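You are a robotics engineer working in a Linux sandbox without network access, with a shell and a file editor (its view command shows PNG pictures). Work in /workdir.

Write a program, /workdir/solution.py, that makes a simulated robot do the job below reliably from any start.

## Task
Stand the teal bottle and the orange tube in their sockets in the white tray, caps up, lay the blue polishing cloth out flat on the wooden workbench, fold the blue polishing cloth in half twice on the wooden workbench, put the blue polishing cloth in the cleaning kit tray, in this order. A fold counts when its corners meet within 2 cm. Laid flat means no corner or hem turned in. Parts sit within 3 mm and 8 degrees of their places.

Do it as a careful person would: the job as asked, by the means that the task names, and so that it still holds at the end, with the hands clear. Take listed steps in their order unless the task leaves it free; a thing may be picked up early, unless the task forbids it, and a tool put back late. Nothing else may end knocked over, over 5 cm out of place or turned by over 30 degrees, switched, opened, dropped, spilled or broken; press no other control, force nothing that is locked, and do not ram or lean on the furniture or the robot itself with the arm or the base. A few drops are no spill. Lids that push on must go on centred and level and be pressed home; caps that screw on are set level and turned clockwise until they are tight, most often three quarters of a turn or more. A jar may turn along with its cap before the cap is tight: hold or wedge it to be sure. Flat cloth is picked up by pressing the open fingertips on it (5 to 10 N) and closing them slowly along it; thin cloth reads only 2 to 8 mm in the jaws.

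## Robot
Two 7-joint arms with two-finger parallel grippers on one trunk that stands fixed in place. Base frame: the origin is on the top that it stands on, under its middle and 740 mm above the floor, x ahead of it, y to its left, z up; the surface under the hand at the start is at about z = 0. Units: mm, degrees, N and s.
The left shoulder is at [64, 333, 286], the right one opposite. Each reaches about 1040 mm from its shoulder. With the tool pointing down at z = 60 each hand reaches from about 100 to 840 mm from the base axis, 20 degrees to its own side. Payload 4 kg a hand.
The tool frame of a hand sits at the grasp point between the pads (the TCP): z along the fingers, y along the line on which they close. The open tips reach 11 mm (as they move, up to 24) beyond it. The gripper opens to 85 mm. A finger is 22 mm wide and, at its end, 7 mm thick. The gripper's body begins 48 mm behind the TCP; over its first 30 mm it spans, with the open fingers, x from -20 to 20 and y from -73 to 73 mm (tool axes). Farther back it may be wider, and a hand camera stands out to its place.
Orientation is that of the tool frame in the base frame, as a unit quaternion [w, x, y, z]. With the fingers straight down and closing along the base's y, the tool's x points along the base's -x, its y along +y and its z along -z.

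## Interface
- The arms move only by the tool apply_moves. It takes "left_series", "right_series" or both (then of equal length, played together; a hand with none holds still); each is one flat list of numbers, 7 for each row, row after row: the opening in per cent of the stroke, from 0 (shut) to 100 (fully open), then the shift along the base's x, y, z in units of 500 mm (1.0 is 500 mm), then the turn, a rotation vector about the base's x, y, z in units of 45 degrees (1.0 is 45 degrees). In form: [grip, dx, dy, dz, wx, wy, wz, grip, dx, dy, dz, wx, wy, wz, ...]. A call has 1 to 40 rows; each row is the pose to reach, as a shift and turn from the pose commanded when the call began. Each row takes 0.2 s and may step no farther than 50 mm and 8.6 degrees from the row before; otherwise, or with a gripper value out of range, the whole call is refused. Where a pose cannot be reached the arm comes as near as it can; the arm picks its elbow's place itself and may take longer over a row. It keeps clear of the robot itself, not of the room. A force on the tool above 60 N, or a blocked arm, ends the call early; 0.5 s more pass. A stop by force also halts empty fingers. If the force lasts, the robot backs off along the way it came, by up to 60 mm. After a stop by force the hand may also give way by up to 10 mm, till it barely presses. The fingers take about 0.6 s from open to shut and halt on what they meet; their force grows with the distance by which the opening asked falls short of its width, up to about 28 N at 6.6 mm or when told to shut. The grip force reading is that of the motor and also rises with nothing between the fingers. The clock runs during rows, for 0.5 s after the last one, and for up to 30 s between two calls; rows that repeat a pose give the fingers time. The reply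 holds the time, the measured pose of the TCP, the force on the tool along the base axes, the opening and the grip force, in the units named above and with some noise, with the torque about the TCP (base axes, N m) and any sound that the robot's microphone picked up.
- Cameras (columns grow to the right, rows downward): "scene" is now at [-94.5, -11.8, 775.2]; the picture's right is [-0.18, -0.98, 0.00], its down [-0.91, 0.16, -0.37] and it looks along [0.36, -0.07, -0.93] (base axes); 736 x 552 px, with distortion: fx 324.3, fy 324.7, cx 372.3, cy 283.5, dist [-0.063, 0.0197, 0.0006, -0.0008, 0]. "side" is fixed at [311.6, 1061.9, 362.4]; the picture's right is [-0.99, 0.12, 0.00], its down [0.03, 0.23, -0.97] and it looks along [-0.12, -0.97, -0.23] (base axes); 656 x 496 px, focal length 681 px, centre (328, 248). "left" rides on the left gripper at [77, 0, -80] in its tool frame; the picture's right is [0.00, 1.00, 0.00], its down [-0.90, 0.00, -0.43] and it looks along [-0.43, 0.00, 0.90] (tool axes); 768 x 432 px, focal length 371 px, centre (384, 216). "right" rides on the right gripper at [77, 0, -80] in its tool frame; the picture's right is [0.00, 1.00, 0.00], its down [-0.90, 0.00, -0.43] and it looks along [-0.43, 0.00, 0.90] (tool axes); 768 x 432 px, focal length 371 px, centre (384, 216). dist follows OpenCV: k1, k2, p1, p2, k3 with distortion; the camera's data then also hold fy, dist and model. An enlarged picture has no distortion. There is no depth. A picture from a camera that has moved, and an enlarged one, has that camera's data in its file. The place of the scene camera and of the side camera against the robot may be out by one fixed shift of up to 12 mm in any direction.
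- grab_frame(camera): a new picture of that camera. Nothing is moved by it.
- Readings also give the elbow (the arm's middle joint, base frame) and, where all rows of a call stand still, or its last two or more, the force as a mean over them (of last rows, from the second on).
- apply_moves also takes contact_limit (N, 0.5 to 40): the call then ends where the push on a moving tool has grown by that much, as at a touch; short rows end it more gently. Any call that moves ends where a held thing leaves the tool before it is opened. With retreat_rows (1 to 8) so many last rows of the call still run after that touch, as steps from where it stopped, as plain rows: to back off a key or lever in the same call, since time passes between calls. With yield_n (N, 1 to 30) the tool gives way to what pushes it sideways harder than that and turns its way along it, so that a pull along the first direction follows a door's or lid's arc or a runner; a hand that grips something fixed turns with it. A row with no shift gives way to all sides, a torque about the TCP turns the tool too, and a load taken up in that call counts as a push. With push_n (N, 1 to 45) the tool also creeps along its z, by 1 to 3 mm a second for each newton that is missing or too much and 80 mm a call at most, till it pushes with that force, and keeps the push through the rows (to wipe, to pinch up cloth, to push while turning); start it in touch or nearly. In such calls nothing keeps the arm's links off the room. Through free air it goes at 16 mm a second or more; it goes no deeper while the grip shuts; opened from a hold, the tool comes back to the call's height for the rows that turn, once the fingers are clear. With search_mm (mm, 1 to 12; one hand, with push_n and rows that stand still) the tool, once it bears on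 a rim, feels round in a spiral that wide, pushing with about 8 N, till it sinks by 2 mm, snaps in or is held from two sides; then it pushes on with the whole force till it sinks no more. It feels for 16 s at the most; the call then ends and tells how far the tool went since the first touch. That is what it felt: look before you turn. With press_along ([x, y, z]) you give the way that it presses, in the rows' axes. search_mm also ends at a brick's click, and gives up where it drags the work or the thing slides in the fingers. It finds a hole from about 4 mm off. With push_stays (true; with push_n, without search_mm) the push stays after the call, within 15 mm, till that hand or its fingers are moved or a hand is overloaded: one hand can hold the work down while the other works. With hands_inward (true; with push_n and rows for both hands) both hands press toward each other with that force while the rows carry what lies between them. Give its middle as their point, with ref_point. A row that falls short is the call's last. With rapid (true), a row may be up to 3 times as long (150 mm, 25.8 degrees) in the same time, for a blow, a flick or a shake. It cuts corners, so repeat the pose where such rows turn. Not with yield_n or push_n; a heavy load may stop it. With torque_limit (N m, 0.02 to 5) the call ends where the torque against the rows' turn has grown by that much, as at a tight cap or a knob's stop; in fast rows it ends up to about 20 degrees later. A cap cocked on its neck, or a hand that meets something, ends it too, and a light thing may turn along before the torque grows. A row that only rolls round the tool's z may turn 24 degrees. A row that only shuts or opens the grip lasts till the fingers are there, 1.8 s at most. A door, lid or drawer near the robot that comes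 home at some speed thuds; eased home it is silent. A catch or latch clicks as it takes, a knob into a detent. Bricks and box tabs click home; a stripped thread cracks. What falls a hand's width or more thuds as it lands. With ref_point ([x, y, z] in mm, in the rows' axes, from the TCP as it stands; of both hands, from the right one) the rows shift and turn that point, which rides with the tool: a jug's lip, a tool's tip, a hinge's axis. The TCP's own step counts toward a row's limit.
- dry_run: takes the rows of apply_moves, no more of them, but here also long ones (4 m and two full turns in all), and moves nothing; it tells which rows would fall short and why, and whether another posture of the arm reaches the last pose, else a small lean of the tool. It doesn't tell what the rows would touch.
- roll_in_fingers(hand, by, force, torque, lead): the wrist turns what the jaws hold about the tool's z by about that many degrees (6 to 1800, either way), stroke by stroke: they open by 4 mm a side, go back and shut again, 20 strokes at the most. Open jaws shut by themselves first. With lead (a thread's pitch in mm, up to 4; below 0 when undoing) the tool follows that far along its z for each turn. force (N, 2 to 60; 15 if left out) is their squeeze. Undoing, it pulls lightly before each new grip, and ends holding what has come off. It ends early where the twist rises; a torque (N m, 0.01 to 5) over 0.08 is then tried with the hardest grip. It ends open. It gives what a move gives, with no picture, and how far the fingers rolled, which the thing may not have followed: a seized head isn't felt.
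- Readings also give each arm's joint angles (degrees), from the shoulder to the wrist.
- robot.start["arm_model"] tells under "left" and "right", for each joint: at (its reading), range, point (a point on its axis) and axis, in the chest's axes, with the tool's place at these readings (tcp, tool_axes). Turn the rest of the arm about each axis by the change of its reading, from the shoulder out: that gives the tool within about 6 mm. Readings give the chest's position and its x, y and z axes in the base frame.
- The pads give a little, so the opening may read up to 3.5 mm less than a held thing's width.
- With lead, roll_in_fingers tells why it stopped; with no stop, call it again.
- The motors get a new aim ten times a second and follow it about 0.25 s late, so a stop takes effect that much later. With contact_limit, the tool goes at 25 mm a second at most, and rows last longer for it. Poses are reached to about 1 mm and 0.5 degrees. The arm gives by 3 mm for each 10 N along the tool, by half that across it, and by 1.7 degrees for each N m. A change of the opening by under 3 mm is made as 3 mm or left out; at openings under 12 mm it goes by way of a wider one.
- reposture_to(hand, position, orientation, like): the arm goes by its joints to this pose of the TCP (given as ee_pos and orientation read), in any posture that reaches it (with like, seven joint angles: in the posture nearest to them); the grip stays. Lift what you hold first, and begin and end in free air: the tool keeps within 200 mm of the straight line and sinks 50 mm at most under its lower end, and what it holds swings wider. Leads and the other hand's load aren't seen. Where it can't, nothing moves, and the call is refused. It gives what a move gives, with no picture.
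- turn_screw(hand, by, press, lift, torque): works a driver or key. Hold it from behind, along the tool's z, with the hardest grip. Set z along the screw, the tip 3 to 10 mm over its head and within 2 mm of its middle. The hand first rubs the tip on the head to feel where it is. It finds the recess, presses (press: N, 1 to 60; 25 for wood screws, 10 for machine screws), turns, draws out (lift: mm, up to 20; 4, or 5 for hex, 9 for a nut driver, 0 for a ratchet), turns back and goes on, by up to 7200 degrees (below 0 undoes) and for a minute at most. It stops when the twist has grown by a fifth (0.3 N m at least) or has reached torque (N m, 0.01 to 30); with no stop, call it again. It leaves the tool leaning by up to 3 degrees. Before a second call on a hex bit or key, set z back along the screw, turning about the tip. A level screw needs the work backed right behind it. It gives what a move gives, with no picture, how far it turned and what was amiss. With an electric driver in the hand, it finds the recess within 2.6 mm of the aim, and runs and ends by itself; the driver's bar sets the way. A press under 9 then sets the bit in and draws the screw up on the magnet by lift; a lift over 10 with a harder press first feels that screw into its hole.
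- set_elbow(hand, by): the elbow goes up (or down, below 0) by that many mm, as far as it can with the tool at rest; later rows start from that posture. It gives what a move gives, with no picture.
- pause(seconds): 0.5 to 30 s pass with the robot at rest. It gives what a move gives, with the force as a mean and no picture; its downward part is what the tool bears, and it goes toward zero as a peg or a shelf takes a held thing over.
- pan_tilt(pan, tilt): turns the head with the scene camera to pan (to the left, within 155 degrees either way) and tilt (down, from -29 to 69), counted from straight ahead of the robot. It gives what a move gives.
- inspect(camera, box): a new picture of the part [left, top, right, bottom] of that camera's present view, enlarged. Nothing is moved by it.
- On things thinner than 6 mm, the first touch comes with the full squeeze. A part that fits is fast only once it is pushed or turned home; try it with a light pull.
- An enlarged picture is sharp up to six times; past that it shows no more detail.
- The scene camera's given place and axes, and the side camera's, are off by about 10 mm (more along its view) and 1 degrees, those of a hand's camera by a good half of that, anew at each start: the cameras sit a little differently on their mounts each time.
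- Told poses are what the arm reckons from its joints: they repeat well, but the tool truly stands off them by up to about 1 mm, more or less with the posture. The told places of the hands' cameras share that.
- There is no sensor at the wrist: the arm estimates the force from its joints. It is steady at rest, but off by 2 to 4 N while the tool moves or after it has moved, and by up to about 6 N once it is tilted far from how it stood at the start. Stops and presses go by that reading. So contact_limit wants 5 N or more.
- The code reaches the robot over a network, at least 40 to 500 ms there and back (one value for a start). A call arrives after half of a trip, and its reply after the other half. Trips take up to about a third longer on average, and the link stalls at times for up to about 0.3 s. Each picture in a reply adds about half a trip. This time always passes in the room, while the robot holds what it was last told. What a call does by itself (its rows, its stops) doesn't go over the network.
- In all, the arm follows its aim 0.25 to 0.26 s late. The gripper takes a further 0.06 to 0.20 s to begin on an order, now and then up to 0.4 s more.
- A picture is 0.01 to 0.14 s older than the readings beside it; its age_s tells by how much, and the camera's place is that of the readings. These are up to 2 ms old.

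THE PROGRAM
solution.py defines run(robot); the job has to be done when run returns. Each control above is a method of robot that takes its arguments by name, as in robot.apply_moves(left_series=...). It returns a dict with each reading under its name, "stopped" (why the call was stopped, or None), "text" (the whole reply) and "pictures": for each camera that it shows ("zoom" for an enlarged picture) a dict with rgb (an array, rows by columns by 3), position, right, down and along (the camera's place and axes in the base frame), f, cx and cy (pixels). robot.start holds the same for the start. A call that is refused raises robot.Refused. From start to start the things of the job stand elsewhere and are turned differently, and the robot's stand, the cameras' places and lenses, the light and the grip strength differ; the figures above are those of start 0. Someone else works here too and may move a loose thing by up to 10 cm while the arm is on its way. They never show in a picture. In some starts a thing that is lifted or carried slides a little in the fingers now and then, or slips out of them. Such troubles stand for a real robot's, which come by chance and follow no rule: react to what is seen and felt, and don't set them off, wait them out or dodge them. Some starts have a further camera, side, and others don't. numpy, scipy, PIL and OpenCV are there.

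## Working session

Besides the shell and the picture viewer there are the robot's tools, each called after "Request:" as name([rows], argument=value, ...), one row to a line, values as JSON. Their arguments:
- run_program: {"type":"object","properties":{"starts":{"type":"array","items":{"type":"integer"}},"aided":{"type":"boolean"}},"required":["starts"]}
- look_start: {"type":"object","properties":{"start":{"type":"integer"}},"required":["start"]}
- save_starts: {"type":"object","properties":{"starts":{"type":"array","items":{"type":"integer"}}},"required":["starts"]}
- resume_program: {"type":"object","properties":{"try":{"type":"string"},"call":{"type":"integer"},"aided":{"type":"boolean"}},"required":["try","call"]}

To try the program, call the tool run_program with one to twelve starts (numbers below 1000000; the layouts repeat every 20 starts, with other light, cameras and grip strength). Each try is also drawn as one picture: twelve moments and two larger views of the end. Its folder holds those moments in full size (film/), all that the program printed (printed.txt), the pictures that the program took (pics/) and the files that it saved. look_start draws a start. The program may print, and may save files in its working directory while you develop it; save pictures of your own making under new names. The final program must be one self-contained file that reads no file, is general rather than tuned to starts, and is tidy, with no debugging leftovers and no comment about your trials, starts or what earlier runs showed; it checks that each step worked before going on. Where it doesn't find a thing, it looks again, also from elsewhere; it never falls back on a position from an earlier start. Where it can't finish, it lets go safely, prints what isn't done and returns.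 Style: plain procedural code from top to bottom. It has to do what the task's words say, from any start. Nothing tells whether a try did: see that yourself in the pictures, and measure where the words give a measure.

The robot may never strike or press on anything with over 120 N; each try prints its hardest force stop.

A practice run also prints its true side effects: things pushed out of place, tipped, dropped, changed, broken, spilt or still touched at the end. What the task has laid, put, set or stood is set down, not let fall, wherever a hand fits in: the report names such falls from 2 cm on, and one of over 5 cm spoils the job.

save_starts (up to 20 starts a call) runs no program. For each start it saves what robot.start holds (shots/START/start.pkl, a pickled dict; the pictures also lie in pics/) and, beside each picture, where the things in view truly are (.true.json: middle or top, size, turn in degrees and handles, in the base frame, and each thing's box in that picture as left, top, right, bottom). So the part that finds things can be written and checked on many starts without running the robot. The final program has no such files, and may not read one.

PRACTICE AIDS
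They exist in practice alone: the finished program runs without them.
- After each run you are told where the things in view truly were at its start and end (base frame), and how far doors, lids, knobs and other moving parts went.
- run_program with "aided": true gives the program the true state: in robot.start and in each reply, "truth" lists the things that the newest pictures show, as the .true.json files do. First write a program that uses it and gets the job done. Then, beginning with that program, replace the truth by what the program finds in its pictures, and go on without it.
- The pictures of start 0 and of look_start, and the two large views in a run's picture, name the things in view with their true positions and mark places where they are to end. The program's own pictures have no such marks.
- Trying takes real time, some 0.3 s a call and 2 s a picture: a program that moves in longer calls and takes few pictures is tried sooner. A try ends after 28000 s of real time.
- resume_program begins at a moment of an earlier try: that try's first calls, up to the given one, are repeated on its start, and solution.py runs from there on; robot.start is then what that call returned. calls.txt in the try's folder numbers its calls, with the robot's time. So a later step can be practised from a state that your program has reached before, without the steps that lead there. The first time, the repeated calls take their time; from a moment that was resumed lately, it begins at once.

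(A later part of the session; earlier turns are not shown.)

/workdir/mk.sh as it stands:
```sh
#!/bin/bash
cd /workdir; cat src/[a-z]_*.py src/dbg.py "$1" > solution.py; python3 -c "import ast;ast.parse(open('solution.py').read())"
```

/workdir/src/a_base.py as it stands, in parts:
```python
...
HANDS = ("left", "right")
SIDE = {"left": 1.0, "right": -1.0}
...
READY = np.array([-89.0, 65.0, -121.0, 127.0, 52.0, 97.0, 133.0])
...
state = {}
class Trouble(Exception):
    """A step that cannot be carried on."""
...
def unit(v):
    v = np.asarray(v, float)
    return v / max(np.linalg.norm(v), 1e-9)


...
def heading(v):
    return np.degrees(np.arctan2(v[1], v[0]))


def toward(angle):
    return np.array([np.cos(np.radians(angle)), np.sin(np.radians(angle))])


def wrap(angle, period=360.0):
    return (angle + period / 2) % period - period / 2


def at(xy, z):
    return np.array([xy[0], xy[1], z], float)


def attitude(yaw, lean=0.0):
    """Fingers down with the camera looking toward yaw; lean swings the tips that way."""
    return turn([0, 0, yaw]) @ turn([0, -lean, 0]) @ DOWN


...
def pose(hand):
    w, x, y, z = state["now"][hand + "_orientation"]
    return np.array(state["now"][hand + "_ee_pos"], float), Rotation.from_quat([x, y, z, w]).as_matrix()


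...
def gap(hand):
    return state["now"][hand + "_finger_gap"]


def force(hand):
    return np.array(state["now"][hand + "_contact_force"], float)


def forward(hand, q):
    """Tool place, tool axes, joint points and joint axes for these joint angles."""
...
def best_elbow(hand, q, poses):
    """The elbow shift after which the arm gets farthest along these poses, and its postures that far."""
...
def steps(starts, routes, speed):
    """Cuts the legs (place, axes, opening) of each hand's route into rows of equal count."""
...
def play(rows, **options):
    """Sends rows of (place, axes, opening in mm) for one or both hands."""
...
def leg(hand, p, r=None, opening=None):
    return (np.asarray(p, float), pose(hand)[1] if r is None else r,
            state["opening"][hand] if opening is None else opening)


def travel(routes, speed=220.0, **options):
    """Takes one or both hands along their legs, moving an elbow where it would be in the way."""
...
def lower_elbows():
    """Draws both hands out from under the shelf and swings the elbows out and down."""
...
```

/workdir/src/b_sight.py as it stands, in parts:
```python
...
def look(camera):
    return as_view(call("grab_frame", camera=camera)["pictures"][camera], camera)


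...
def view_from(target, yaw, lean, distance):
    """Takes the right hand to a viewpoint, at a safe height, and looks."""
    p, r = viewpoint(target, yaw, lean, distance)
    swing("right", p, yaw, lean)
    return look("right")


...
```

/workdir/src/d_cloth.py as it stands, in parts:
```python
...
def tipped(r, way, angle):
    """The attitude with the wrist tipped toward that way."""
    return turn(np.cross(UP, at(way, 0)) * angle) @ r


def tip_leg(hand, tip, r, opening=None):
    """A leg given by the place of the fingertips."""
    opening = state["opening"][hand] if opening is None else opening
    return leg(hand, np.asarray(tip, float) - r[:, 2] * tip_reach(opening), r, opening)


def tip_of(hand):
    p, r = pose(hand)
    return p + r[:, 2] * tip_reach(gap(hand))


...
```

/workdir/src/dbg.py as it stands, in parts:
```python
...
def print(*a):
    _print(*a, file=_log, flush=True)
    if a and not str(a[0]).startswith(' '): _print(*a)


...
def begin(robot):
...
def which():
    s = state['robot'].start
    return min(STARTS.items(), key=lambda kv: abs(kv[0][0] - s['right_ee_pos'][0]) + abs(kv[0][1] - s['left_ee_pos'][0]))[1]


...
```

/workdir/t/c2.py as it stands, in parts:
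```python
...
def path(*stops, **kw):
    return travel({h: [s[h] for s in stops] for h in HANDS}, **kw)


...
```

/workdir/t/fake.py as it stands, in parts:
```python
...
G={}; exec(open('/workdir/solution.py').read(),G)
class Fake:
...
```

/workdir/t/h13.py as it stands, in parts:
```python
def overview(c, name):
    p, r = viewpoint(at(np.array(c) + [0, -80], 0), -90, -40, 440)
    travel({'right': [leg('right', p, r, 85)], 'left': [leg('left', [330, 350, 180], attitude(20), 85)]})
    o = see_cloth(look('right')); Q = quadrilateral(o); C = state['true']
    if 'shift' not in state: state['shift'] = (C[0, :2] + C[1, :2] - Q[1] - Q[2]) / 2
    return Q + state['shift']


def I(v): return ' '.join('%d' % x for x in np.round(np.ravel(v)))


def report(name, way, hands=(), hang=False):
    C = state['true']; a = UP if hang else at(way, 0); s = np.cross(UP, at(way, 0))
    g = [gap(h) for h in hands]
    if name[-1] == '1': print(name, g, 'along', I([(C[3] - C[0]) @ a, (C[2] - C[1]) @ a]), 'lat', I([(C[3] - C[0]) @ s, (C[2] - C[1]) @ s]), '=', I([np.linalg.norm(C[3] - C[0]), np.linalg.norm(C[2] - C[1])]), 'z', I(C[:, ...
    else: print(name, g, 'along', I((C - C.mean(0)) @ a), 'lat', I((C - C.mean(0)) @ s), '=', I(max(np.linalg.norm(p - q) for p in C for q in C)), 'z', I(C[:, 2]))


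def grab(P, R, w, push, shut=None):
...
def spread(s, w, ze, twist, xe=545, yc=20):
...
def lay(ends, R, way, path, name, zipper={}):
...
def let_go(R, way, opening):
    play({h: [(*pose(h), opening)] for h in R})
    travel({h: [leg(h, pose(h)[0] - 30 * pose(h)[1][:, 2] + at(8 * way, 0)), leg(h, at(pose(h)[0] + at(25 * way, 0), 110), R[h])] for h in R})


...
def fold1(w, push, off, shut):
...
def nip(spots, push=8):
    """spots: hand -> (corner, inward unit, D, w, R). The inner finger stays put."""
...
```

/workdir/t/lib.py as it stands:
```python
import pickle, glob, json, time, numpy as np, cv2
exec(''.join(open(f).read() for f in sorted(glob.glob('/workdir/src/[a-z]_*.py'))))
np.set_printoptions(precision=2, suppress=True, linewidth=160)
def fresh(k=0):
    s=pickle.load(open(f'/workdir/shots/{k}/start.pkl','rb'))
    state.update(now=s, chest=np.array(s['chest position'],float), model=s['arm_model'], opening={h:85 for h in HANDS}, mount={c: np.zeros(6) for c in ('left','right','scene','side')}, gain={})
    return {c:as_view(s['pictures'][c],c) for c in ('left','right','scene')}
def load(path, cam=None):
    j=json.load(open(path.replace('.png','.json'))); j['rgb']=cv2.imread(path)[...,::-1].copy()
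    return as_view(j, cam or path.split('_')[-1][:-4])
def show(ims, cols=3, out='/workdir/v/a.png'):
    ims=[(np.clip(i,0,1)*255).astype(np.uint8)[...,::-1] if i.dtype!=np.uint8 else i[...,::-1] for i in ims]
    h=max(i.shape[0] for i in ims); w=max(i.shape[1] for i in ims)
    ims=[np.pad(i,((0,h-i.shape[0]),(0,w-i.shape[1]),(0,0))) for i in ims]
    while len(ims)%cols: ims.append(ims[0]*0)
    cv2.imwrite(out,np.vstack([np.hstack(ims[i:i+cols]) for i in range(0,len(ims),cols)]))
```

```bash
cd /workdir && cat > t/b14.py <<'E'
def fold2c(Q, D, tilt, zend, side=15, push=9, off=8):
    C = state['true'][:, :2]; mov, sta = [1, 2], [0, 3]
    way = unit(C[sta].sum(0) - C[mov].sum(0)); n = toward(heading(way) - 90); al = heading(n)
    R = {'right': attitude(al, 6), 'left': attitude(al + 180, 6)}; w = D + off
    lip = min(C[mov] @ way); inner = max(C[mov] @ n)
    P = {'right': (lip + D - w / 2) * way + (inner + side) * n, 'left': Q[3] + (D - w / 2) * way - 20 * n}
    lat = np.mean(C[mov] @ n) - P['right'] @ n; apart = (P['left'] - P['right']) @ n
    travel({'left': [leg('left', [470, 200, 150], attitude(150))], 'right': [leg('right', [330, -60, 170], attitude(-20))]})
    C0 = state['true']; grab(P, R, w, push); look('right')
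    print('held', gap('right'), gap('left'), 'moved', I((state['true'] - C0)[:, :2] @ way), 'z', I(state['true'][:, 2]))
    drift = (state['true'] - C0)[sta, :2].mean(0)
    def target():
        m = state['true'][sta, :2].mean(0) - lat * n; k = m + apart * n
        return {'right': m, 'left': k + way * ((Q[0] + drift - k) @ way)}
    def L(h, s, z, a): return tip_leg(h, at(P[h] + s * (T[h] - (D + 2) * way - P[h]), z), tipped(R[h], way, a))
    T = target()
    if travel({h: [L(h, *k) for k in ((.04, 30, 0), (.2, 68, tilt * .1), (.45, 84, tilt * .45))] for h in P}, speed=130): raise Trouble('slip')
    look('right'); T = target()
    if travel({h: [L(h, *k) for k in ((.7, 72, tilt * .8), (.9, 42, tilt), (1, zend, tilt))] for h in P}, speed=120): raise Trouble('slip')
    look('right'); report('laid2', way)
    play({h: [(*pose(h), 24)] for h in P})
    travel({h: [leg(h, pose(h)[0] + at(25 * way, 3)), leg(h, pose(h)[0] + at(45 * way, 25)), tip_leg(h, at(T[h] - 40 * way, 65), R[h], 0)] for h in P}, speed=90)
    look('right'); report('free2', way); state['way2'] = way
    return {'right': T['right'] + 5 * n, 'left': T['left'] + 3 * n}, R, way


def sweep(T, R, way, kind, tilt, z):
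    R = {h: tipped(R[h], way, -tilt) for h in R}; s = np.sin(np.radians(tilt))
    def L(h, x, z, o): return tip_leg(h, at(T[h] + x * way, z), R[h], o)
    travel({h: [L(h, -76, 55, 0), L(h, -76, z + 7 * s, 0)] for h in R}, speed=160)
    f = I([force(h)[2] for h in R])
    if kind == 'open':
        play({h: [L(h, -76 + o / 2, z + (7 + o / 2) * s, o) for o in np.arange(1, 10) * 84 / 9] for h in R})
        travel({h: [L(h, -34, 60, 84), L(h, -40, 65, 0)] for h in R})
    else:
        travel({h: [L(h, 12, z + 7 * s, 0), L(h, 20, 40, 0), L(h, -40, 65, 0)] for h in R}, speed=80)
    look('right'); report('%s%d/%d F%s  2' % (kind, tilt, z, f), way)


def to_tray3(Q, kind, inset, w, shut, centre):
    C0 = state['true']; S = C0[:, :2].mean(0); way2 = state['way2']
    if max(np.linalg.norm(p - q) for p in C0 for q in C0) > 45: return
    if kind == 'S': lead = unit(S - Q[3]); spot = S - inset * lead; way = unit([1, -1]); yaw = heading(lead) - 90; end = -135
    else: lead = toward(heading(Q[3] - Q[2]) - 90); spot = (Q[2] + Q[3]) / 2 - inset * lead; way = np.array([1., 0]); yaw = heading(lead) + 90; end = 90
    if kind != 'S': yaw -= 0; end = 90
    spin = end - yaw
    if kind == 'S': grab({'right': spot}, {'right': attitude(yaw)}, w, 9, {'right': shut})
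    else:
        yaw -= 180; end -= 180 if yaw < -90 else 0
        nip({'right': (spot + inset * lead, -lead, inset + w / 2, w, attitude(yaw + 180 * (yaw < -90)))}, 10); yaw += 180 * (yaw < -90); end = yaw + wrap(heading(way) - heading(lead)); spin = end - yaw
    look('right'); print('held', gap('right')); report('pinch3', way2)
    R = attitude(end); e = (205 if kind == 'S' else 145) / 2 - 32; hz = 178 if kind == 'S' else 125
    def L(x, z, a): return tip_leg('right', at(centre + x * way, z), tipped(R, way, a))
    x0 = -105 if kind == 'S' else -150
    if travel({'right': [tip_leg('right', at(tip_of('right'), hz + 35), pose('right')[1]), tip_leg("right", at((tip_of("right")[:2] + centre + x0 * way) / 2, hz + 35), attitude(yaw + spin / 2)), L(x0, hz + 40, 25), L(x0 + 5, hz + 5, 28)]}, speed=140): raise Trouble('slip')
    look('right')
    travel({'right': [L(-45, hz * .8, 25), L(e - 40, 62, 18), L(e, 20, 14)]}, speed=110)
    let_go({'right': R}, way * .3, 40)
    view_from(at(centre, 0), -60, -20, 330)
    C = state['true'][:, :2]; c, s = toward(-spin); C = (C - C.mean(0)) @ np.array([[c, s], [-s, c]]) + S
    state['true'] = np.c_[C, state['true'][:, 2]]; report('tray' + kind, way2)


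ORDER = [0, 1, 2, 4, 5, 6, 7, 8, 9, 10, 11, 12]
WALL = 660


def run(robot):
    begin(robot)
    i = ORDER.index(which())
    v = (((38, 44, 50)[i % 3], *((25, 16), (42, 21))[i // 6]),
         ((('open', 4, 5), ('slide', 20, 8)), (('open', 8, 5), ('open', 2, 5)), (('slide', 20, 12), ('open', 4, 5)), (('slide', 20, 8), ('open', 4, 5)))[i % 4],
         (('S', 34, 80, 8), ('B', 32, 68, 0))[i // 2 % 2])
    print('V', v)
    try:
        lower_elbows(); state['xf'] = 450
        spread(7, 54, 24, 25)
        Q = fold1(68, 9, (0, 0), (0, 0))
        T, R, way = fold2c(Q, *v[0])
        for s in v[1]: sweep(T, R, way, *s)
        travel({'left': [leg('left', [450, 300, 150], attitude(110), 85)], 'right': [leg('right', [350, 20, 150], attitude(-20), 85)]})
        Q = overview((410, 80), 'fold2')
        to_tray3(Q, *v[2], np.array([340., -353]))
    except Trouble as e:
        print('TROUBLE', e)
E
python3 - <<'E'
s=open('/workdir/t/b14.py').read()
a=s.index("    if kind == 'S': lead"); b=s.index("    look('right'); print('held', gap('right')); report('pinch3'")
s=s[:a]+"""    if kind == 'S':
        lead = unit(S - Q[3]); way = unit([1, -1]); yaw = heading(lead) - 90; end = -135
        grab({'right': S - inset * lead}, {'right': attitude(yaw)}, w, 9, {'right': shut})
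    else:
        lead = toward(heading(Q[3] - Q[2]) - 90); way = np.array([1., 0]); yaw = heading(lead) - 90; end = -90
        nip({'right': ((Q[2] + Q[3]) / 2, -lead, inset + w / 2, w, attitude(yaw))}, 10)
    spin = end - yaw
"""+s[b:]
open('/workdir/t/b14.py','w').write(s)
E
cat t/h13.py t/b14.py > t/s14.py; ./mk.sh t/s14.py
cat > t/fake5.py <<'E'
import sys; sys.path.insert(0,'/workdir/t')
from fake import *
def sq(x0,x1,y0,y1): return np.array([[x1,y1],[x0,y1],[x0,y0],[x1,y0]],float)
Qs=[sq(280,570,-112,175),sq(335,480,-110,180),sq(335,480,10,160),sq(335,480,35,180)]
Ts=[[[296,189,0],[281,-99,0],[563,-111,0],[573,156,0]],[[342,185,8],[327,-104,8],[335,-111,12],[346,172,4]],[[340,160,0]]*4,[[340,160,0]]*4]
G['see_cloth']=lambda v:0
f=Fake(int(sys.argv[1]),[[[296,162,13],[351,89,1],[385,-76,1],[431,176,1]]]*2)
def quad(o):
    f.truths=[Ts.pop(0)]; G['state']['true']=np.array(f.truths[0],float); return Qs.pop(0)
G['quadrilateral']=quad
G['state']['shift']=0
G['run'](f)
print(round(f.t),{h:np.round(G["joints"](h)).tolist() for h in G["HANDS"]})
E
cd /tmp; for k in 0 2 7 9; do python3 /workdir/t/fake5.py $k 2>&1 | cut -c1-110 | grep -v -E "^(flat|fold1|\[)"; done
```

```text
V ((38, 25, 16), (('open', 4, 5), ('slide', 20, 8)), ('S', 34, 80, 8))
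held 2.3 2.3 moved 0 0 0 0 z 8 8 12 4
laid2 [] along 150 -140 -146 137 lat 2 4 -4 -2 = 296 z 8 8 12 4
free2 [] along 150 -140 -146 137 lat 2 4 -4 -2 = 296 z 8 8 12 4
open4/5 F0 0  2 [] along 150 -140 -146 137 lat 2 4 -4 -2 = 296 z 8 8 12 4
slide20/8 F0 0  2 [] along 150 -140 -146 137 lat 2 4 -4 -2 = 296 z 8 8 12 4
held 8.0
pinch3 [] along 0 0 0 0 lat 0 0 0 0 = 0 z 0 0 0 0
trayS [] along 0 0 0 0 lat 0 0 0 0 = 0 z 0 0 0 0
126 {'left': [-53.0, 71.0, -119.0, 126.0, 57.0, 100.0, 79.0], 'right': [-61.0, 77.0, -121.0, 109.0, 47.0, 103.
V ((50, 25, 16), (('slide', 20, 12), ('open', 4, 5)), ('B', 32, 68, 0))
held 2.3 2.3 moved 0 0 0 0 z 8 8 12 4
laid2 [] along 150 -140 -146 137 lat 2 4 -4 -2 = 296 z 8 8 12 4
free2 [] along 150 -140 -146 137 lat 2 4 -4 -2 = 296 z 8 8 12 4
slide20/12 F0 0  2 [] along 150 -140 -146 137 lat 2 4 -4 -2 = 296 z 8 8 12 4
open4/5 F0 0  2 [] along 150 -140 -146 137 lat 2 4 -4 -2 = 296 z 8 8 12 4
held 2.3
pinch3 [] along 0 0 0 0 lat 0 0 0 0 = 0 z 0 0 0 0
trayB [] along 0 0 0 0 lat 0 0 0 0 = 0 z 0 0 0 0
131 {'left': [-53.0, 71.0, -119.0, 126.0, 57.0, 101.0, 78.0], 'right': [-58.0, 81.0, -126.0, 109.0, 49.0, 108.
V ((38, 42, 21), (('slide', 20, 12), ('open', 4, 5)), ('B', 32, 68, 0))
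held 2.3 2.3 moved 0 0 0 0 z 8 8 12 4
TROUBLE an arm has no way to its next pose
81 {'left': [-38.0, 82.0, -83.0, 103.0, 54.0, 52.0, -48.0], 'right': [58.0, 76.0, -37.0, 37.0, 49.0, 112.0, 10
V ((50, 42, 21), (('open', 4, 5), ('slide', 20, 8)), ('S', 34, 80, 8))
held 2.3 2.3 moved 0 0 0 0 z 8 8 12 4
TROUBLE an arm has no way to its next pose
84 {'left': [-40.0, 85.0, -83.0, 104.0, 55.0, 51.0, -45.0], 'right': [67.0, 77.0, -1.0, 29.0, 22.0, 111.0, 113
```

```bash
cd /workdir && for t in 36 32; do sed -i -E "s/\(\(25, 16\), \([0-9]+, [0-9]+\)\)/((22, 15), ($t, 19))/; s/\(\(22, 15\), \([0-9]+, [0-9]+\)\)/((22, 15), ($t, 19))/" t/b14.py; cat t/h13.py t/b14.py > t/s14.py; ./mk.sh t/s14.py; (cd /tmp; for k in 7 9; do python3 /workdir/t/fake5.py $k 2>&1 | cut -c1-110 | grep -E "^(V|TROU|tray)"; done); done
```

```text
V ((38, 36, 19), (('slide', 20, 12), ('open', 4, 5)), ('B', 32, 68, 0))
TROUBLE an arm has no way to its next pose
V ((50, 36, 19), (('open', 4, 5), ('slide', 20, 8)), ('S', 34, 80, 8))
TROUBLE an arm has no way to its next pose
V ((38, 32, 19), (('slide', 20, 12), ('open', 4, 5)), ('B', 32, 68, 0))
TROUBLE an arm has no way to its next pose
V ((50, 32, 19), (('open', 4, 5), ('slide', 20, 8)), ('S', 34, 80, 8))
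TROUBLE an arm has no way to its next pose
```

```bash
cd /workdir && cat > /tmp/scan.py <<'E'
exec(open('/workdir/t/lib.py').read())
fresh(0); WALL=660
def maxtilt(h,xy,wayang,yaw,lean=6):
    way=toward(wayang); q=READY.copy()
    p,r,_,_=forward(h,q)
    R=attitude(yaw,lean)
    def run(q,start,route):
        poses=steps({h:start},{h:route},220.)[h]
        while poses:
            ps=best_elbow(h,q,poses)[1]
            if not ps: return None
            q,poses=ps[-1],poses[len(ps):]
        return q
    y0=heading(r[:,1])-90
    mid=attitude((yaw+ (0 if abs(yaw)<100 else 0))/2)
    q=run(q,(p,r),[(at(xy,150),mid,0),(at(xy,40),R,0)])
    if q is None: return -1
    last=(at(xy,40),R)
    for a in range(5,65,5):
        Rt=tipped(R,way,a); g=(at(xy,18)-Rt[:,2]*24,Rt,0)
        q2=run(q,last,[g])
        if q2 is None: return a-5
        q=q2; last=g[:2]
    return 60
for name,h,wayang,yaw,xs in (('right near, +y','right',90,0,(250,300,350)),('left far +y','left',90,180,(400,460)),('left near -y','left',-90,0,(300,350)),('right far -y','right',-90,-180,(410,460)),('right far +y','right',90,-180,(410,460)),('left near +y','left',90,0,(300,350))):
    print(name)
    for x in xs: print(x,[maxtilt(h,(x,y),wayang,yaw) for y in (-120,-60,0,60,120)])
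E
python3 /tmp/scan.py
```

```text
right near, +y
250 [60, 60, 60, 55, 45]
300 [60, 60, 60, 55, 45]
350 [60, 60, 60, 50, 40]
left far +y
400 [60, 60, 60, 60, 60]
460 [60, 60, 60, 60, 60]
left near -y
300 [45, 55, 60, 60, 60]
350 [40, 50, 60, 60, 60]
right far -y
410 [60, 60, 60, 60, 60]
460 [60, 60, 60, 60, 60]
right far +y
410 [60, 60, 50, 40, 35]
460 [60, 55, 45, 35, 25]
left near +y
300 [60, 60, 30, 20, 10]
350 [60, 60, 60, 60, 60]
```

```bash
cd /workdir && python3 - <<'E'
import re
s=open('t/b14.py').read()
s=re.sub(r"\*\(\(22, 15\), \(\d+, \d+\)\)\[i // 6\]", "*((25, 16), (42, 19), (50, 20), (50, 20))[i // 3]", s)
s=s.replace("state['xf'] = 450","state['xf'] = 415").replace("spread(7, 54, 24, 25)","spread(7, 54, 24, 25, yc=-8)")
s=s.replace("overview((410, 80), 'fold2')","overview((385, 50), 'fold2')").replace("leg('right', [330, -60, 170], attitude(-20))","leg('right', [320, -70, 170], attitude(-20))")
open('t/b14.py','w').write(s)
s=open('t/fake5.py').read()
s=s.replace("Qs=[sq(280,570,-112,175),sq(335,480,-110,180),sq(335,480,10,160),sq(335,480,35,180)]","Qs=[sq(280,570,-140,147),sq(300,445,-138,135),sq(300,445,-18,132)]")
s=s.replace("Ts=[[[296,189,0],[281,-99,0],[563,-111,0],[573,156,0]],[[342,185,8],[327,-104,8],[335,-111,12],[346,172,4]],[[340,160,0]]*4,[[340,160,0]]*4]","Ts=[[[296,161,0],[281,-127,0],[563,-139,0],[573,128,0]],[[307,137,8],[292,-132,8],[300,-139,12],[311,124,4]],[[305,130,0]]*4]")
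open('t/fake5.py','w').write(s)
E
cat t/h13.py t/b14.py > t/s14.py; ./mk.sh t/s14.py; cd /tmp; for k in 0 4 7 10 12; do python3 /workdir/t/fake5.py $k 2>&1 | cut -c1-110 | grep -E "^(V|TROU|tray|[0-9]|.*Error)"; done
```

```text
V ((38, 25, 16), (('open', 4, 5), ('slide', 20, 8)), ('S', 34, 80, 8))
trayS [] along 0 0 0 0 lat 0 0 0 0 = 0 z 0 0 0 0
129 {'left': [-53.0, 71.0, -119.0, 126.0, 57.0, 100.0, 79.0], 'right': [-63.0, 75.0, -118.0, 109.0, 46.0, 101.
V ((38, 42, 19), (('slide', 20, 8), ('open', 4, 5)), ('B', 32, 68, 0))
TROUBLE an arm has no way to its next pose
92 {'left': [-45.0, 86.0, -82.0, 110.0, 57.0, 50.0, -46.0], 'right': [70.0, 81.0, -0.0, 23.0, 19.0, 114.0, 111
V ((38, 50, 20), (('slide', 20, 12), ('open', 4, 5)), ('B', 32, 68, 0))
TROUBLE an arm has no way to its next pose
86 {'left': [-42.0, 92.0, -83.0, 110.0, 58.0, 44.0, -46.0], 'right': [69.0, 77.0, -2.0, 37.0, 22.0, 112.0, 110
V ((38, 50, 20), (('open', 8, 5), ('open', 2, 5)), ('S', 34, 80, 8))
TROUBLE an arm has no way to its next pose
86 {'left': [-42.0, 91.0, -83.0, 110.0, 58.0, 44.0, -46.0], 'right': [69.0, 77.0, -2.0, 37.0, 22.0, 112.0, 110
V ((50, 50, 20), (('slide', 20, 8), ('open', 4, 5)), ('B', 32, 68, 0))
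TROUBLE an arm has no way to its next pose
88 {'left': [-43.0, 94.0, -81.0, 109.0, 59.0, 45.0, -44.0], 'right': [70.0, 81.0, 0.0, 31.0, 21.0, 114.0, 111.
```

```bash
cd /workdir && python3 - <<'E'
s=open('t/b14.py').read()
a=s.index("def fold2c"); b=s.index("    drift = ")
s=s[:a]+'''def fold1n(w, push, off=0):
    C = state['true'][:, :2]
    side = heading(C[3] - C[0] + C[2] - C[1]); al = heading(C[0] - C[1]) - 90
    u = toward(al + 90); way = -toward(al)
    M = (C[0] + C[1]) / 2 + (144.5 + off) * toward(side)
    R = {'left': attitude(al + 90), 'right': attitude(al - 90)}
    P = {h: M + SIDE[h] * 130 * u for h in HANDS}
    grab(P, R, w, push); g = [gap(h) for h in HANDS]
    lay({h: P[h] + way * (M[0] - state['xf']) for h in HANDS}, R, way, ((0, 132, 18), (110, 98, 18), (160, 58, 15), (192, 24, 15), (207, 7, 15)), ' 1')
    let_go(R, way * .5, 30)
    Q = overview((410, 20), 'fold1'); print(g); report('fold1', -way)
    return Q


def fold2c(Q, D, tilt, zend, side=15, push=9, off=8):
    C = state['true'][:, :2]; sta, mov = [1, 2], [0, 3]
    way = unit(C[sta].sum(0) - C[mov].sum(0)); n = toward(heading(way) - 90); al = heading(-n)
    R = {'right': attitude(al - 180, 6), 'left': attitude(al, 6)}; w = D + off
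    lip = min(C[mov] @ way); inner = max(C[mov] @ n)
    P = {'right': (lip + D - w / 2) * way + (inner + side) * n, 'left': Q[1] + (D - w / 2) * way - 20 * n}
    lat = np.mean(C[mov] @ n) - P['right'] @ n; apart = (P['left'] - P['right']) @ n
    travel({'right': [leg('right', [470, -60, 170], attitude(-150))], 'left': [leg('left', [340, 260, 150], attitude(10))]})
    C0 = state['true']; grab(P, R, w, push); look('right')
    print('held', gap('right'), gap('left'), 'moved', I((state['true'] - C0)[:, :2] @ way), 'z', I(state['true'][:, 2]))
'''+s[b:]
s=s.replace("(Q[0] + drift - k)","(Q[2] + drift - k)").replace("(.9, 42, tilt)","(.9, 42, tilt * .93)")
s=s.replace("lead = unit(S - Q[3])","lead = unit(S - Q[1])").replace("yaw = heading(lead) - 90; end = -135","yaw = heading(lead) - 90; end = -135")
s=s.replace("""lead = toward(heading(Q[3] - Q[2]) - 90); way = np.array([1., 0]); yaw = heading(lead) - 90; end = -90
        nip({'right': ((Q[2] + Q[3]) / 2,""".replace("yaw = heading(lead) - 90; end = -90","yaw = heading(lead) - 90; end = -90"),"""lead = toward(heading(Q[0] - Q[1]) + 90); way = np.array([1., 0]); yaw = heading(lead) - 90; end = -90
        nip({'right': ((Q[0] + Q[1]) / 2,""")
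s=s.replace("state['xf'] = 415","state['xf'] = 352").replace(", yc=-8)",")").replace("Q = fold1(68, 9, (0, 0), (0, 0))","Q = fold1n(68, 9)")
s=s.replace("travel({'left': [leg('left', [450, 300, 150], attitude(110), 85)], 'right': [leg('right', [350, 20, 150], attitude(-20), 85)]})","travel({'left': [leg('left', [330, 250, 150], attitude(20), 85)], 'right': [leg('right', [450, -100, 170], attitude(-140), 85)]})")
s=s.replace("overview((385, 50), 'fold2')","overview((410, -10), 'fold2')")
open('t/b14.py','w').write(s)
s=open('t/fake5.py').read()
import re
s=re.sub(r"Qs=.*","Qs=[sq(280,570,-112,175),sq(325,470,-110,175),sq(325,470,-90,55)]",s,1)
s=re.sub(r"Ts=.*","Ts=[[[296,189,0],[281,-99,0],[563,-111,0],[573,156,0]],[[477,180,8],[462,-100,8],[468,-104,12],[480,167,4]],[[466,-88,0]]*4]",s,1)
open('t/fake5.py','w').write(s)
E
grep -n "lead" t/b14.py; cat t/h13.py t/b14.py > t/s14.py; ./mk.sh t/s14.py; cd /tmp; for k in 0 4 7 10 12; do python3 /workdir/t/fake5.py $k 2>&1 | cut -c1-130 | grep -E "^(V|TROU|tray|[0-9]|.*Error)"; done
```

```text
58:        lead = unit(S - Q[1]); way = unit([1, -1]); yaw = heading(lead) - 90; end = -135
59:        grab({'right': S - inset * lead}, {'right': attitude(yaw)}, w, 9, {'right': shut})
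61:        lead = toward(heading(Q[0] - Q[1]) + 90); way = np.array([1., 0]); yaw = heading(lead) - 90; end = -90
62:        nip({'right': ((Q[0] + Q[1]) / 2, -lead, inset + w / 2, w, attitude(yaw))}, 10)
V ((38, 25, 16), (('open', 4, 5), ('slide', 20, 8)), ('S', 34, 80, 8))
trayS [] along 0 0 0 0 lat 0 0 0 0 = 0 z 0 0 0 0
120 {'left': [-53.0, 71.0, -119.0, 126.0, 57.0, 101.0, 78.0], 'right': [-57.0, 83.0, -128.0, 109.0, 50.0, 111.0, 51.0]}
V ((38, 42, 19), (('slide', 20, 8), ('open', 4, 5)), ('B', 32, 68, 0))
trayB [] along 0 0 0 0 lat 0 0 0 0 = 0 z 0 0 0 0
128 {'left': [-57.0, 64.0, -114.0, 126.0, 56.0, 92.0, 85.0], 'right': [-61.0, 77.0, -121.0, 109.0, 47.0, 103.0, 58.0]}
V ((38, 50, 20), (('slide', 20, 12), ('open', 4, 5)), ('B', 32, 68, 0))
TROUBLE an arm has no way to its next pose
87 {'left': [71.0, 80.0, -1.0, 34.0, 25.0, 111.0, 113.0], 'right': [-42.0, 90.0, -77.0, 111.0, 61.0, 36.0, -50.0]}
V ((38, 50, 20), (('open', 8, 5), ('open', 2, 5)), ('S', 34, 80, 8))
TROUBLE an arm has no way to its next pose
87 {'left': [71.0, 80.0, -1.0, 34.0, 25.0, 111.0, 113.0], 'right': [-42.0, 90.0, -77.0, 111.0, 61.0, 36.0, -50.0]}
V ((50, 50, 20), (('slide', 20, 8), ('open', 4, 5)), ('B', 32, 68, 0))
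TROUBLE an arm has no way to its next pose
89 {'left': [72.0, 81.0, 2.0, 29.0, 22.0, 115.0, 116.0], 'right': [-44.0, 89.0, -79.0, 112.0, 59.0, 38.0, -49.0]}<stdin>:39: DeprecationWarning: 'count' is passed as positional argument
<stdin>:40: DeprecationWarning: 'count' is passed as positional argument
```

```bash
cd /workdir && python3 - <<'E'
s=open('t/b14.py').read()
s=s.replace("- P[h]), z), tipped(R[h], way, a))\n    T = target()","- P[h]), z), tipped(R[h], way, a * (1 if h == 'right' else min(1, 36 / tilt))))\n    T = target()")
s=s.replace("(50, 20), (50, 20))","(55, 21), (55, 21))")
open('t/b14.py','w').write(s)
E
cat t/h13.py t/b14.py > t/s14.py; ./mk.sh t/s14.py; cd /tmp; for k in 1 5 7 10 12; do python3 /workdir/t/fake5.py $k 2>&1 | cut -c1-130 | grep -E "^(V|TROU|tray|[0-9]|.*Error)"; done
```

```text
V ((44, 25, 16), (('open', 8, 5), ('open', 2, 5)), ('S', 34, 80, 8))
trayS [] along 0 0 0 0 lat 0 0 0 0 = 0 z 0 0 0 0
121 {'left': [-52.0, 72.0, -120.0, 126.0, 57.0, 102.0, 78.0], 'right': [-58.0, 81.0, -126.0, 109.0, 49.0, 109.0, 52.0]}
V ((44, 42, 19), (('open', 4, 5), ('slide', 20, 8)), ('S', 34, 80, 8))
trayS [] along 0 0 0 0 lat 0 0 0 0 = 0 z 0 0 0 0
130 {'left': [-59.0, 61.0, -111.0, 126.0, 55.0, 88.0, 88.0], 'right': [-57.0, 83.0, -128.0, 109.0, 50.0, 110.0, 51.0]}
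V ((38, 55, 21), (('slide', 20, 12), ('open', 4, 5)), ('B', 32, 68, 0))
trayB [] along 0 0 0 0 lat 0 0 0 0 = 0 z 0 0 0 0
127 {'left': [-58.0, 63.0, -112.0, 126.0, 55.0, 90.0, 86.0], 'right': [-61.0, 77.0, -121.0, 109.0, 47.0, 104.0, 58.0]}
V ((38, 55, 21), (('open', 8, 5), ('open', 2, 5)), ('S', 34, 80, 8))
trayS [] along 0 0 0 0 lat 0 0 0 0 = 0 z 0 0 0 0
130 {'left': [-57.0, 64.0, -113.0, 126.0, 56.0, 91.0, 86.0], 'right': [-58.0, 82.0, -126.0, 109.0, 49.0, 109.0, 52.0]}
V ((50, 55, 21), (('slide', 20, 8), ('open', 4, 5)), ('B', 32, 68, 0))
trayB [] along 0 0 0 0 lat 0 0 0 0 = 0 z 0 0 0 0
126 {'left': [-58.0, 63.0, -113.0, 126.0, 56.0, 91.0, 86.0], 'right': [-61.0, 77.0, -121.0, 109.0, 47.0, 104.0, 58.0]}
```

Request:
run_program(starts=[1,5,7,11], aided=true)

```text
start 1: the program ran to its end; ended at 130 s after 61 calls; force stops 0; side effects: none; picture: runs/030_start1/film.png
truly, at the start (base frame, mm): teal mist bottle middle [441.0, -202.0, 16.0], turned -94.0 degrees; orange swab tube middle [330.0, -205.0, 9.0], turned 0.0 degrees; blue polishing cloth middle [364.0, 90.0, 16.0], its own corners [[296.0, 162.0, 13.0], [351.0, 89.0, 1.0], [385.0, -77.0, 1.0], [431.0, 175.0, 1.0]], 36% lying open; wooden workbench top [339.0, -135.0, 0.0], turned 90.0 degrees; cleaning kit tray top [340.0, -354.0, 4.0], turned 90.0 degrees; cleaning kit tray middle [340.0, -385.0, 15.0], turned -90.0 degrees
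truly, at the end (base frame, mm): teal mist bottle middle [441.0, -202.0, 16.0], turned -94.0 degrees; orange swab tube middle [330.0, -205.0, 9.0], turned 0.0 degrees; blue polishing cloth middle [359.0, -381.0, 12.0], its own corners [[435.0, -438.0, 23.0], [401.0, -425.0, 5.0], [408.0, -429.0, 5.0], [424.0, -441.0, 5.0]], 23% lying open; wooden workbench top [339.0, -135.0, 0.0], turned 90.0 degrees; cleaning kit tray top [340.0, -354.0, 4.0], turned 90.0 degrees; cleaning kit tray middle [340.0, -385.0, 15.0], turned -90.0 degrees; purple t-shirt middle [468.0, -718.0, 44.0], its own corners (two of the hem, then the upper outer ends) [[562.0, -710.0, 4.0], [458.0, -737.0, 2.0], [549.0, -589.0, 12.0], [537.0, -777.0, 1.0]], the middle of its top edge [358.0, -686.0, 4.0], 12% lying open
V ((44, 25, 16), (('open', 8, 5), ('open', 2, 5)), ('S', 34, 80, 8))
flat 296 186 4 285 -103 7 573 -114 1 572 159 1 sides 277 289 288 273 shear 1.7
[2.4, 2.4]
fold1 [] along -5 -1 lat -12 -4 = 13 4 z 1 1 1 2
held 4.1 3.5 moved 14 -24 -27 4 z 1 1 1 26
laid2 [] along -27 20 22 -15 lat 4 3 4 -11 = 54 z 15 1 1 37
free2 [] along -30 12 14 3 lat 2 1 2 -5 = 46 z 15 1 1 9
open8/5 F1 0  2 [] along -11 5 7 -2 lat 1 1 2 -4 = 27 z 21 1 1 9
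open2/5 F2 1  2 [] along -8 4 6 -3 lat 1 0 2 -3 = 22 z 18 1 1 9
held 6.8
pinch3 [] along -7 2 4 2 lat -2 1 -1 2 = 60 z 62 4 3 17
trayS [] along 3 -7 -3 7 lat 18 -17 -9 8 = 41 z 23 5 5 5

start 5: the program ran to its end; ended at 108 s after 49 calls; force stops 0; side effects: none; picture: runs/030_start5/film.png
truly, at the start (base frame, mm): teal mist bottle middle [422.0, -195.0, 16.0], turned -93.0 degrees; orange swab tube middle [330.0, -205.0, 9.0], turned 0.0 degrees; blue polishing cloth middle [364.0, 90.0, 16.0], its own corners [[296.0, 162.0, 13.0], [351.0, 89.0, 1.0], [385.0, -76.0, 1.0], [431.0, 176.0, 1.0]], 36% lying open; wooden workbench top [339.0, -135.0, 0.0], turned 90.0 degrees; cleaning kit tray top [340.0, -353.0, 4.0], turned 90.0 degrees; cleaning kit tray middle [340.0, -385.0, 15.0], turned -90.0 degrees
truly, at the end (base frame, mm): teal mist bottle middle [422.0, -195.0, 16.0], turned -93.0 degrees; orange swab tube middle [330.0, -205.0, 9.0], turned 0.0 degrees; blue polishing cloth middle [392.0, -90.0, 7.0], its own corners [[387.0, -66.0, 8.0], [474.0, -96.0, 1.0], [478.0, -105.0, 1.0], [477.0, -129.0, 16.0]], 24% lying open; wooden workbench top [339.0, -135.0, 0.0], turned 90.0 degrees; cleaning kit tray top [340.0, -353.0, 4.0], turned 90.0 degrees; cleaning kit tray middle [340.0, -385.0, 15.0], turned -90.0 degrees
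V ((44, 42, 19), (('open', 4, 5), ('slide', 20, 8)), ('S', 34, 80, 8))
flat 289 182 1 282 -106 7 566 -112 1 571 156 1 sides 283 288 284 268 shear 1.8
[2.5, 2.5]
fold1 [] along -5 -1 lat -15 -2 = 16 2 z 1 1 1 2
held 10.9 2.8 moved -12 -23 -23 -2 z 1 1 1 2
laid2 [] along -80 42 45 -7 lat -51 19 21 11 = 146 z 18 1 1 21
free2 [] along -93 27 30 36 lat -49 20 21 8 = 143 z 16 1 1 24
open4/5 F3 1  2 [] along -46 7 12 28 lat -71 24 27 20 = 118 z 8 1 1 18
slide20/8 F3 2  2 [] along -32 -3 6 30 lat -67 20 24 23 = 110 z 8 1 1 16

start 7: the program ran to its end; ended at 138 s after 59 calls; force stops 0; side effects: none; picture: runs/030_start7/film.png
truly, at the start (base frame, mm): teal mist bottle middle [467.0, -184.0, 16.0], turned -71.0 degrees; orange swab tube middle [330.0, -205.0, 9.0], turned 0.0 degrees; blue polishing cloth middle [364.0, 90.0, 16.0], its own corners [[296.0, 162.0, 13.0], [351.0, 89.0, 1.0], [385.0, -76.0, 1.0], [431.0, 176.0, 1.0]], 36% lying open; wooden workbench top [339.0, -135.0, 0.0], turned 90.0 degrees; cleaning kit tray top [340.0, -353.0, 4.0], turned 90.0 degrees; cleaning kit tray middle [340.0, -385.0, 15.0], turned -90.0 degrees
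truly, at the end (base frame, mm): teal mist bottle middle [476.0, -216.0, 16.0], turned 107.0 degrees; orange swab tube middle [330.0, -205.0, 9.0], turned 0.0 degrees; blue polishing cloth middle [357.0, -350.0, 10.0], its own corners [[323.0, -420.0, 20.0], [269.0, -409.0, 5.0], [278.0, -418.0, 5.0], [299.0, -409.0, 11.0]], 25% lying open; wooden workbench top [339.0, -135.0, 0.0], turned 90.0 degrees; cleaning kit tray top [340.0, -353.0, 4.0], turned 90.0 degrees; cleaning kit tray middle [340.0, -385.0, 15.0], turned -90.0 degrees; purple t-shirt middle [469.0, -717.0, 44.0], its own corners (two of the hem, then the upper outer ends) [[562.0, -709.0, 4.0], [458.0, -736.0, 2.0], [549.0, -589.0, 12.0], [537.0, -777.0, 1.0]], the middle of its top edge [358.0, -686.0, 4.0], 12% lying open
V ((38, 55, 21), (('slide', 20, 12), ('open', 4, 5)), ('B', 32, 68, 0))
flat 293 188 3 281 -102 7 567 -112 1 569 156 1 sides 278 290 286 268 shear 1.9
[4.4, 2.3]
fold1 [] along -4 -1 lat -14 -5 = 15 5 z 1 1 1 2
held 3.1 4.8 moved 12 -21 -25 -2 z 1 1 1 22
laid2 [] along -25 16 17 -8 lat 0 1 4 -5 = 46 z 20 1 1 31
free2 [] along -23 9 14 0 lat -2 -1 3 0 = 40 z 16 1 1 9
slide20/12 F0 0  2 [] along -11 5 10 -4 lat -2 -1 3 0 = 27 z 18 1 1 8
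open4/5 F-2 3  2 [] along -11 5 11 -4 lat 0 -1 2 -1 = 27 z 17 1 1 8
held 5.2
pinch3 [] along -19 9 13 -2 lat -2 0 4 -2 = 36 z 17 1 1 10
trayB [] along -31 24 14 -6 lat 2 -2 6 -6 = 57 z 20 5 5 11

start 11: the program ran to its end; ended at 139 s after 59 calls; force stops 0; side effects: none; picture: runs/030_start11/film.png
truly, at the start (base frame, mm): teal mist bottle middle [469.0, -191.0, 16.0], turned -111.0 degrees; orange swab tube middle [330.0, -205.0, 9.0], turned 0.0 degrees; blue polishing cloth middle [364.0, 90.0, 16.0], its own corners [[296.0, 162.0, 13.0], [351.0, 89.0, 1.0], [385.0, -76.0, 1.0], [431.0, 176.0, 1.0]], 36% lying open; wooden workbench top [339.0, -135.0, 0.0], turned 90.0 degrees; cleaning kit tray top [340.0, -353.0, 4.0], turned 90.0 degrees; cleaning kit tray middle [340.0, -385.0, 15.0], turned -90.0 degrees
truly, at the end (base frame, mm): teal mist bottle middle [462.0, -219.0, 16.0], turned -115.0 degrees; orange swab tube middle [330.0, -205.0, 9.0], turned 0.0 degrees; blue polishing cloth middle [362.0, -354.0, 13.0], its own corners [[427.0, -419.0, 27.0], [416.0, -408.0, 5.0], [414.0, -403.0, 5.0], [424.0, -416.0, 20.0]], 22% lying open; wooden workbench top [339.0, -135.0, 0.0], turned 90.0 degrees; cleaning kit tray top [340.0, -353.0, 4.0], turned 90.0 degrees; cleaning kit tray middle [340.0, -385.0, 15.0], turned -90.0 degrees; purple t-shirt middle [469.0, -717.0, 44.0], its own corners (two of the hem, then the upper outer ends) [[562.0, -709.0, 4.0], [458.0, -736.0, 2.0], [549.0, -589.0, 12.0], [537.0, -777.0, 1.0]], the middle of its top edge [358.0, -686.0, 4.0], 12% lying open
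V ((44, 55, 21), (('slide', 20, 12), ('open', 4, 5)), ('B', 32, 68, 0))
flat 292 184 5 281 -105 7 565 -112 1 570 156 1 sides 279 289 284 268 shear 1.4
[2.8, 2.4]
fold1 [] along -3 0 lat -12 -5 = 12 5 z 1 1 1 2
held 3.6 5.2 moved 15 -23 -26 5 z 1 1 1 29
laid2 [] along -29 17 19 -7 lat -2 4 7 -8 = 52 z 21 1 1 37
free2 [] along -21 6 9 6 lat -3 2 6 -6 = 34 z 15 1 1 9
slide20/12 F0 2  2 [] along 6 -6 -4 4 lat -3 2 7 -6 = 23 z 19 1 1 6
open4/5 F1 5  2 [] along 4 -4 -5 6 lat -2 -1 6 -4 = 20 z 18 1 1 6
held 5.2
pinch3 [] along 19 -19 -13 13 lat 2 4 -7 1 = 49 z 33 3 10 25
trayB [] along 0 1 -1 0 lat 10 -5 -10 6 = 30 z 27 5 5 20
```

```bash
cd /workdir
ls runs/030_start11/pics/*right.png | tr '\n' ' '; python3 - <<'E'
import cv2,glob,numpy as np
rows=[]
for k in (1,7,11):
    F=sorted(glob.glob(f'/workdir/runs/030_start{k}/pics/*_right.png'))[2:9]
    F=[F[i] for i in (1,2,3,4,6)]
    rows.append(np.hstack([cv2.resize(cv2.imread(f)[40:432,150:620],(376,314)) for f in F]))
cv2.imwrite('/workdir/v/a.png',np.vstack(rows))
E
```

```text
runs/030_start11/pics/000_right.png runs/030_start11/pics/020_right.png runs/030_start11/pics/036_right.png runs/030_start11/pics/042_right.png runs/030_start11/pics/044_right.png runs/030_start11/pics/047_right.png runs/030_start11/pics/050_right.png runs/030_start11/pics/054_right.png runs/030_start11/pics/059_right.png runs/030_start11/pics/064_right.png runs/030_start11/pics/068_right.png runs/030_start11/pics/071_right.png runs/030_start11/pics/077_right.png 
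```

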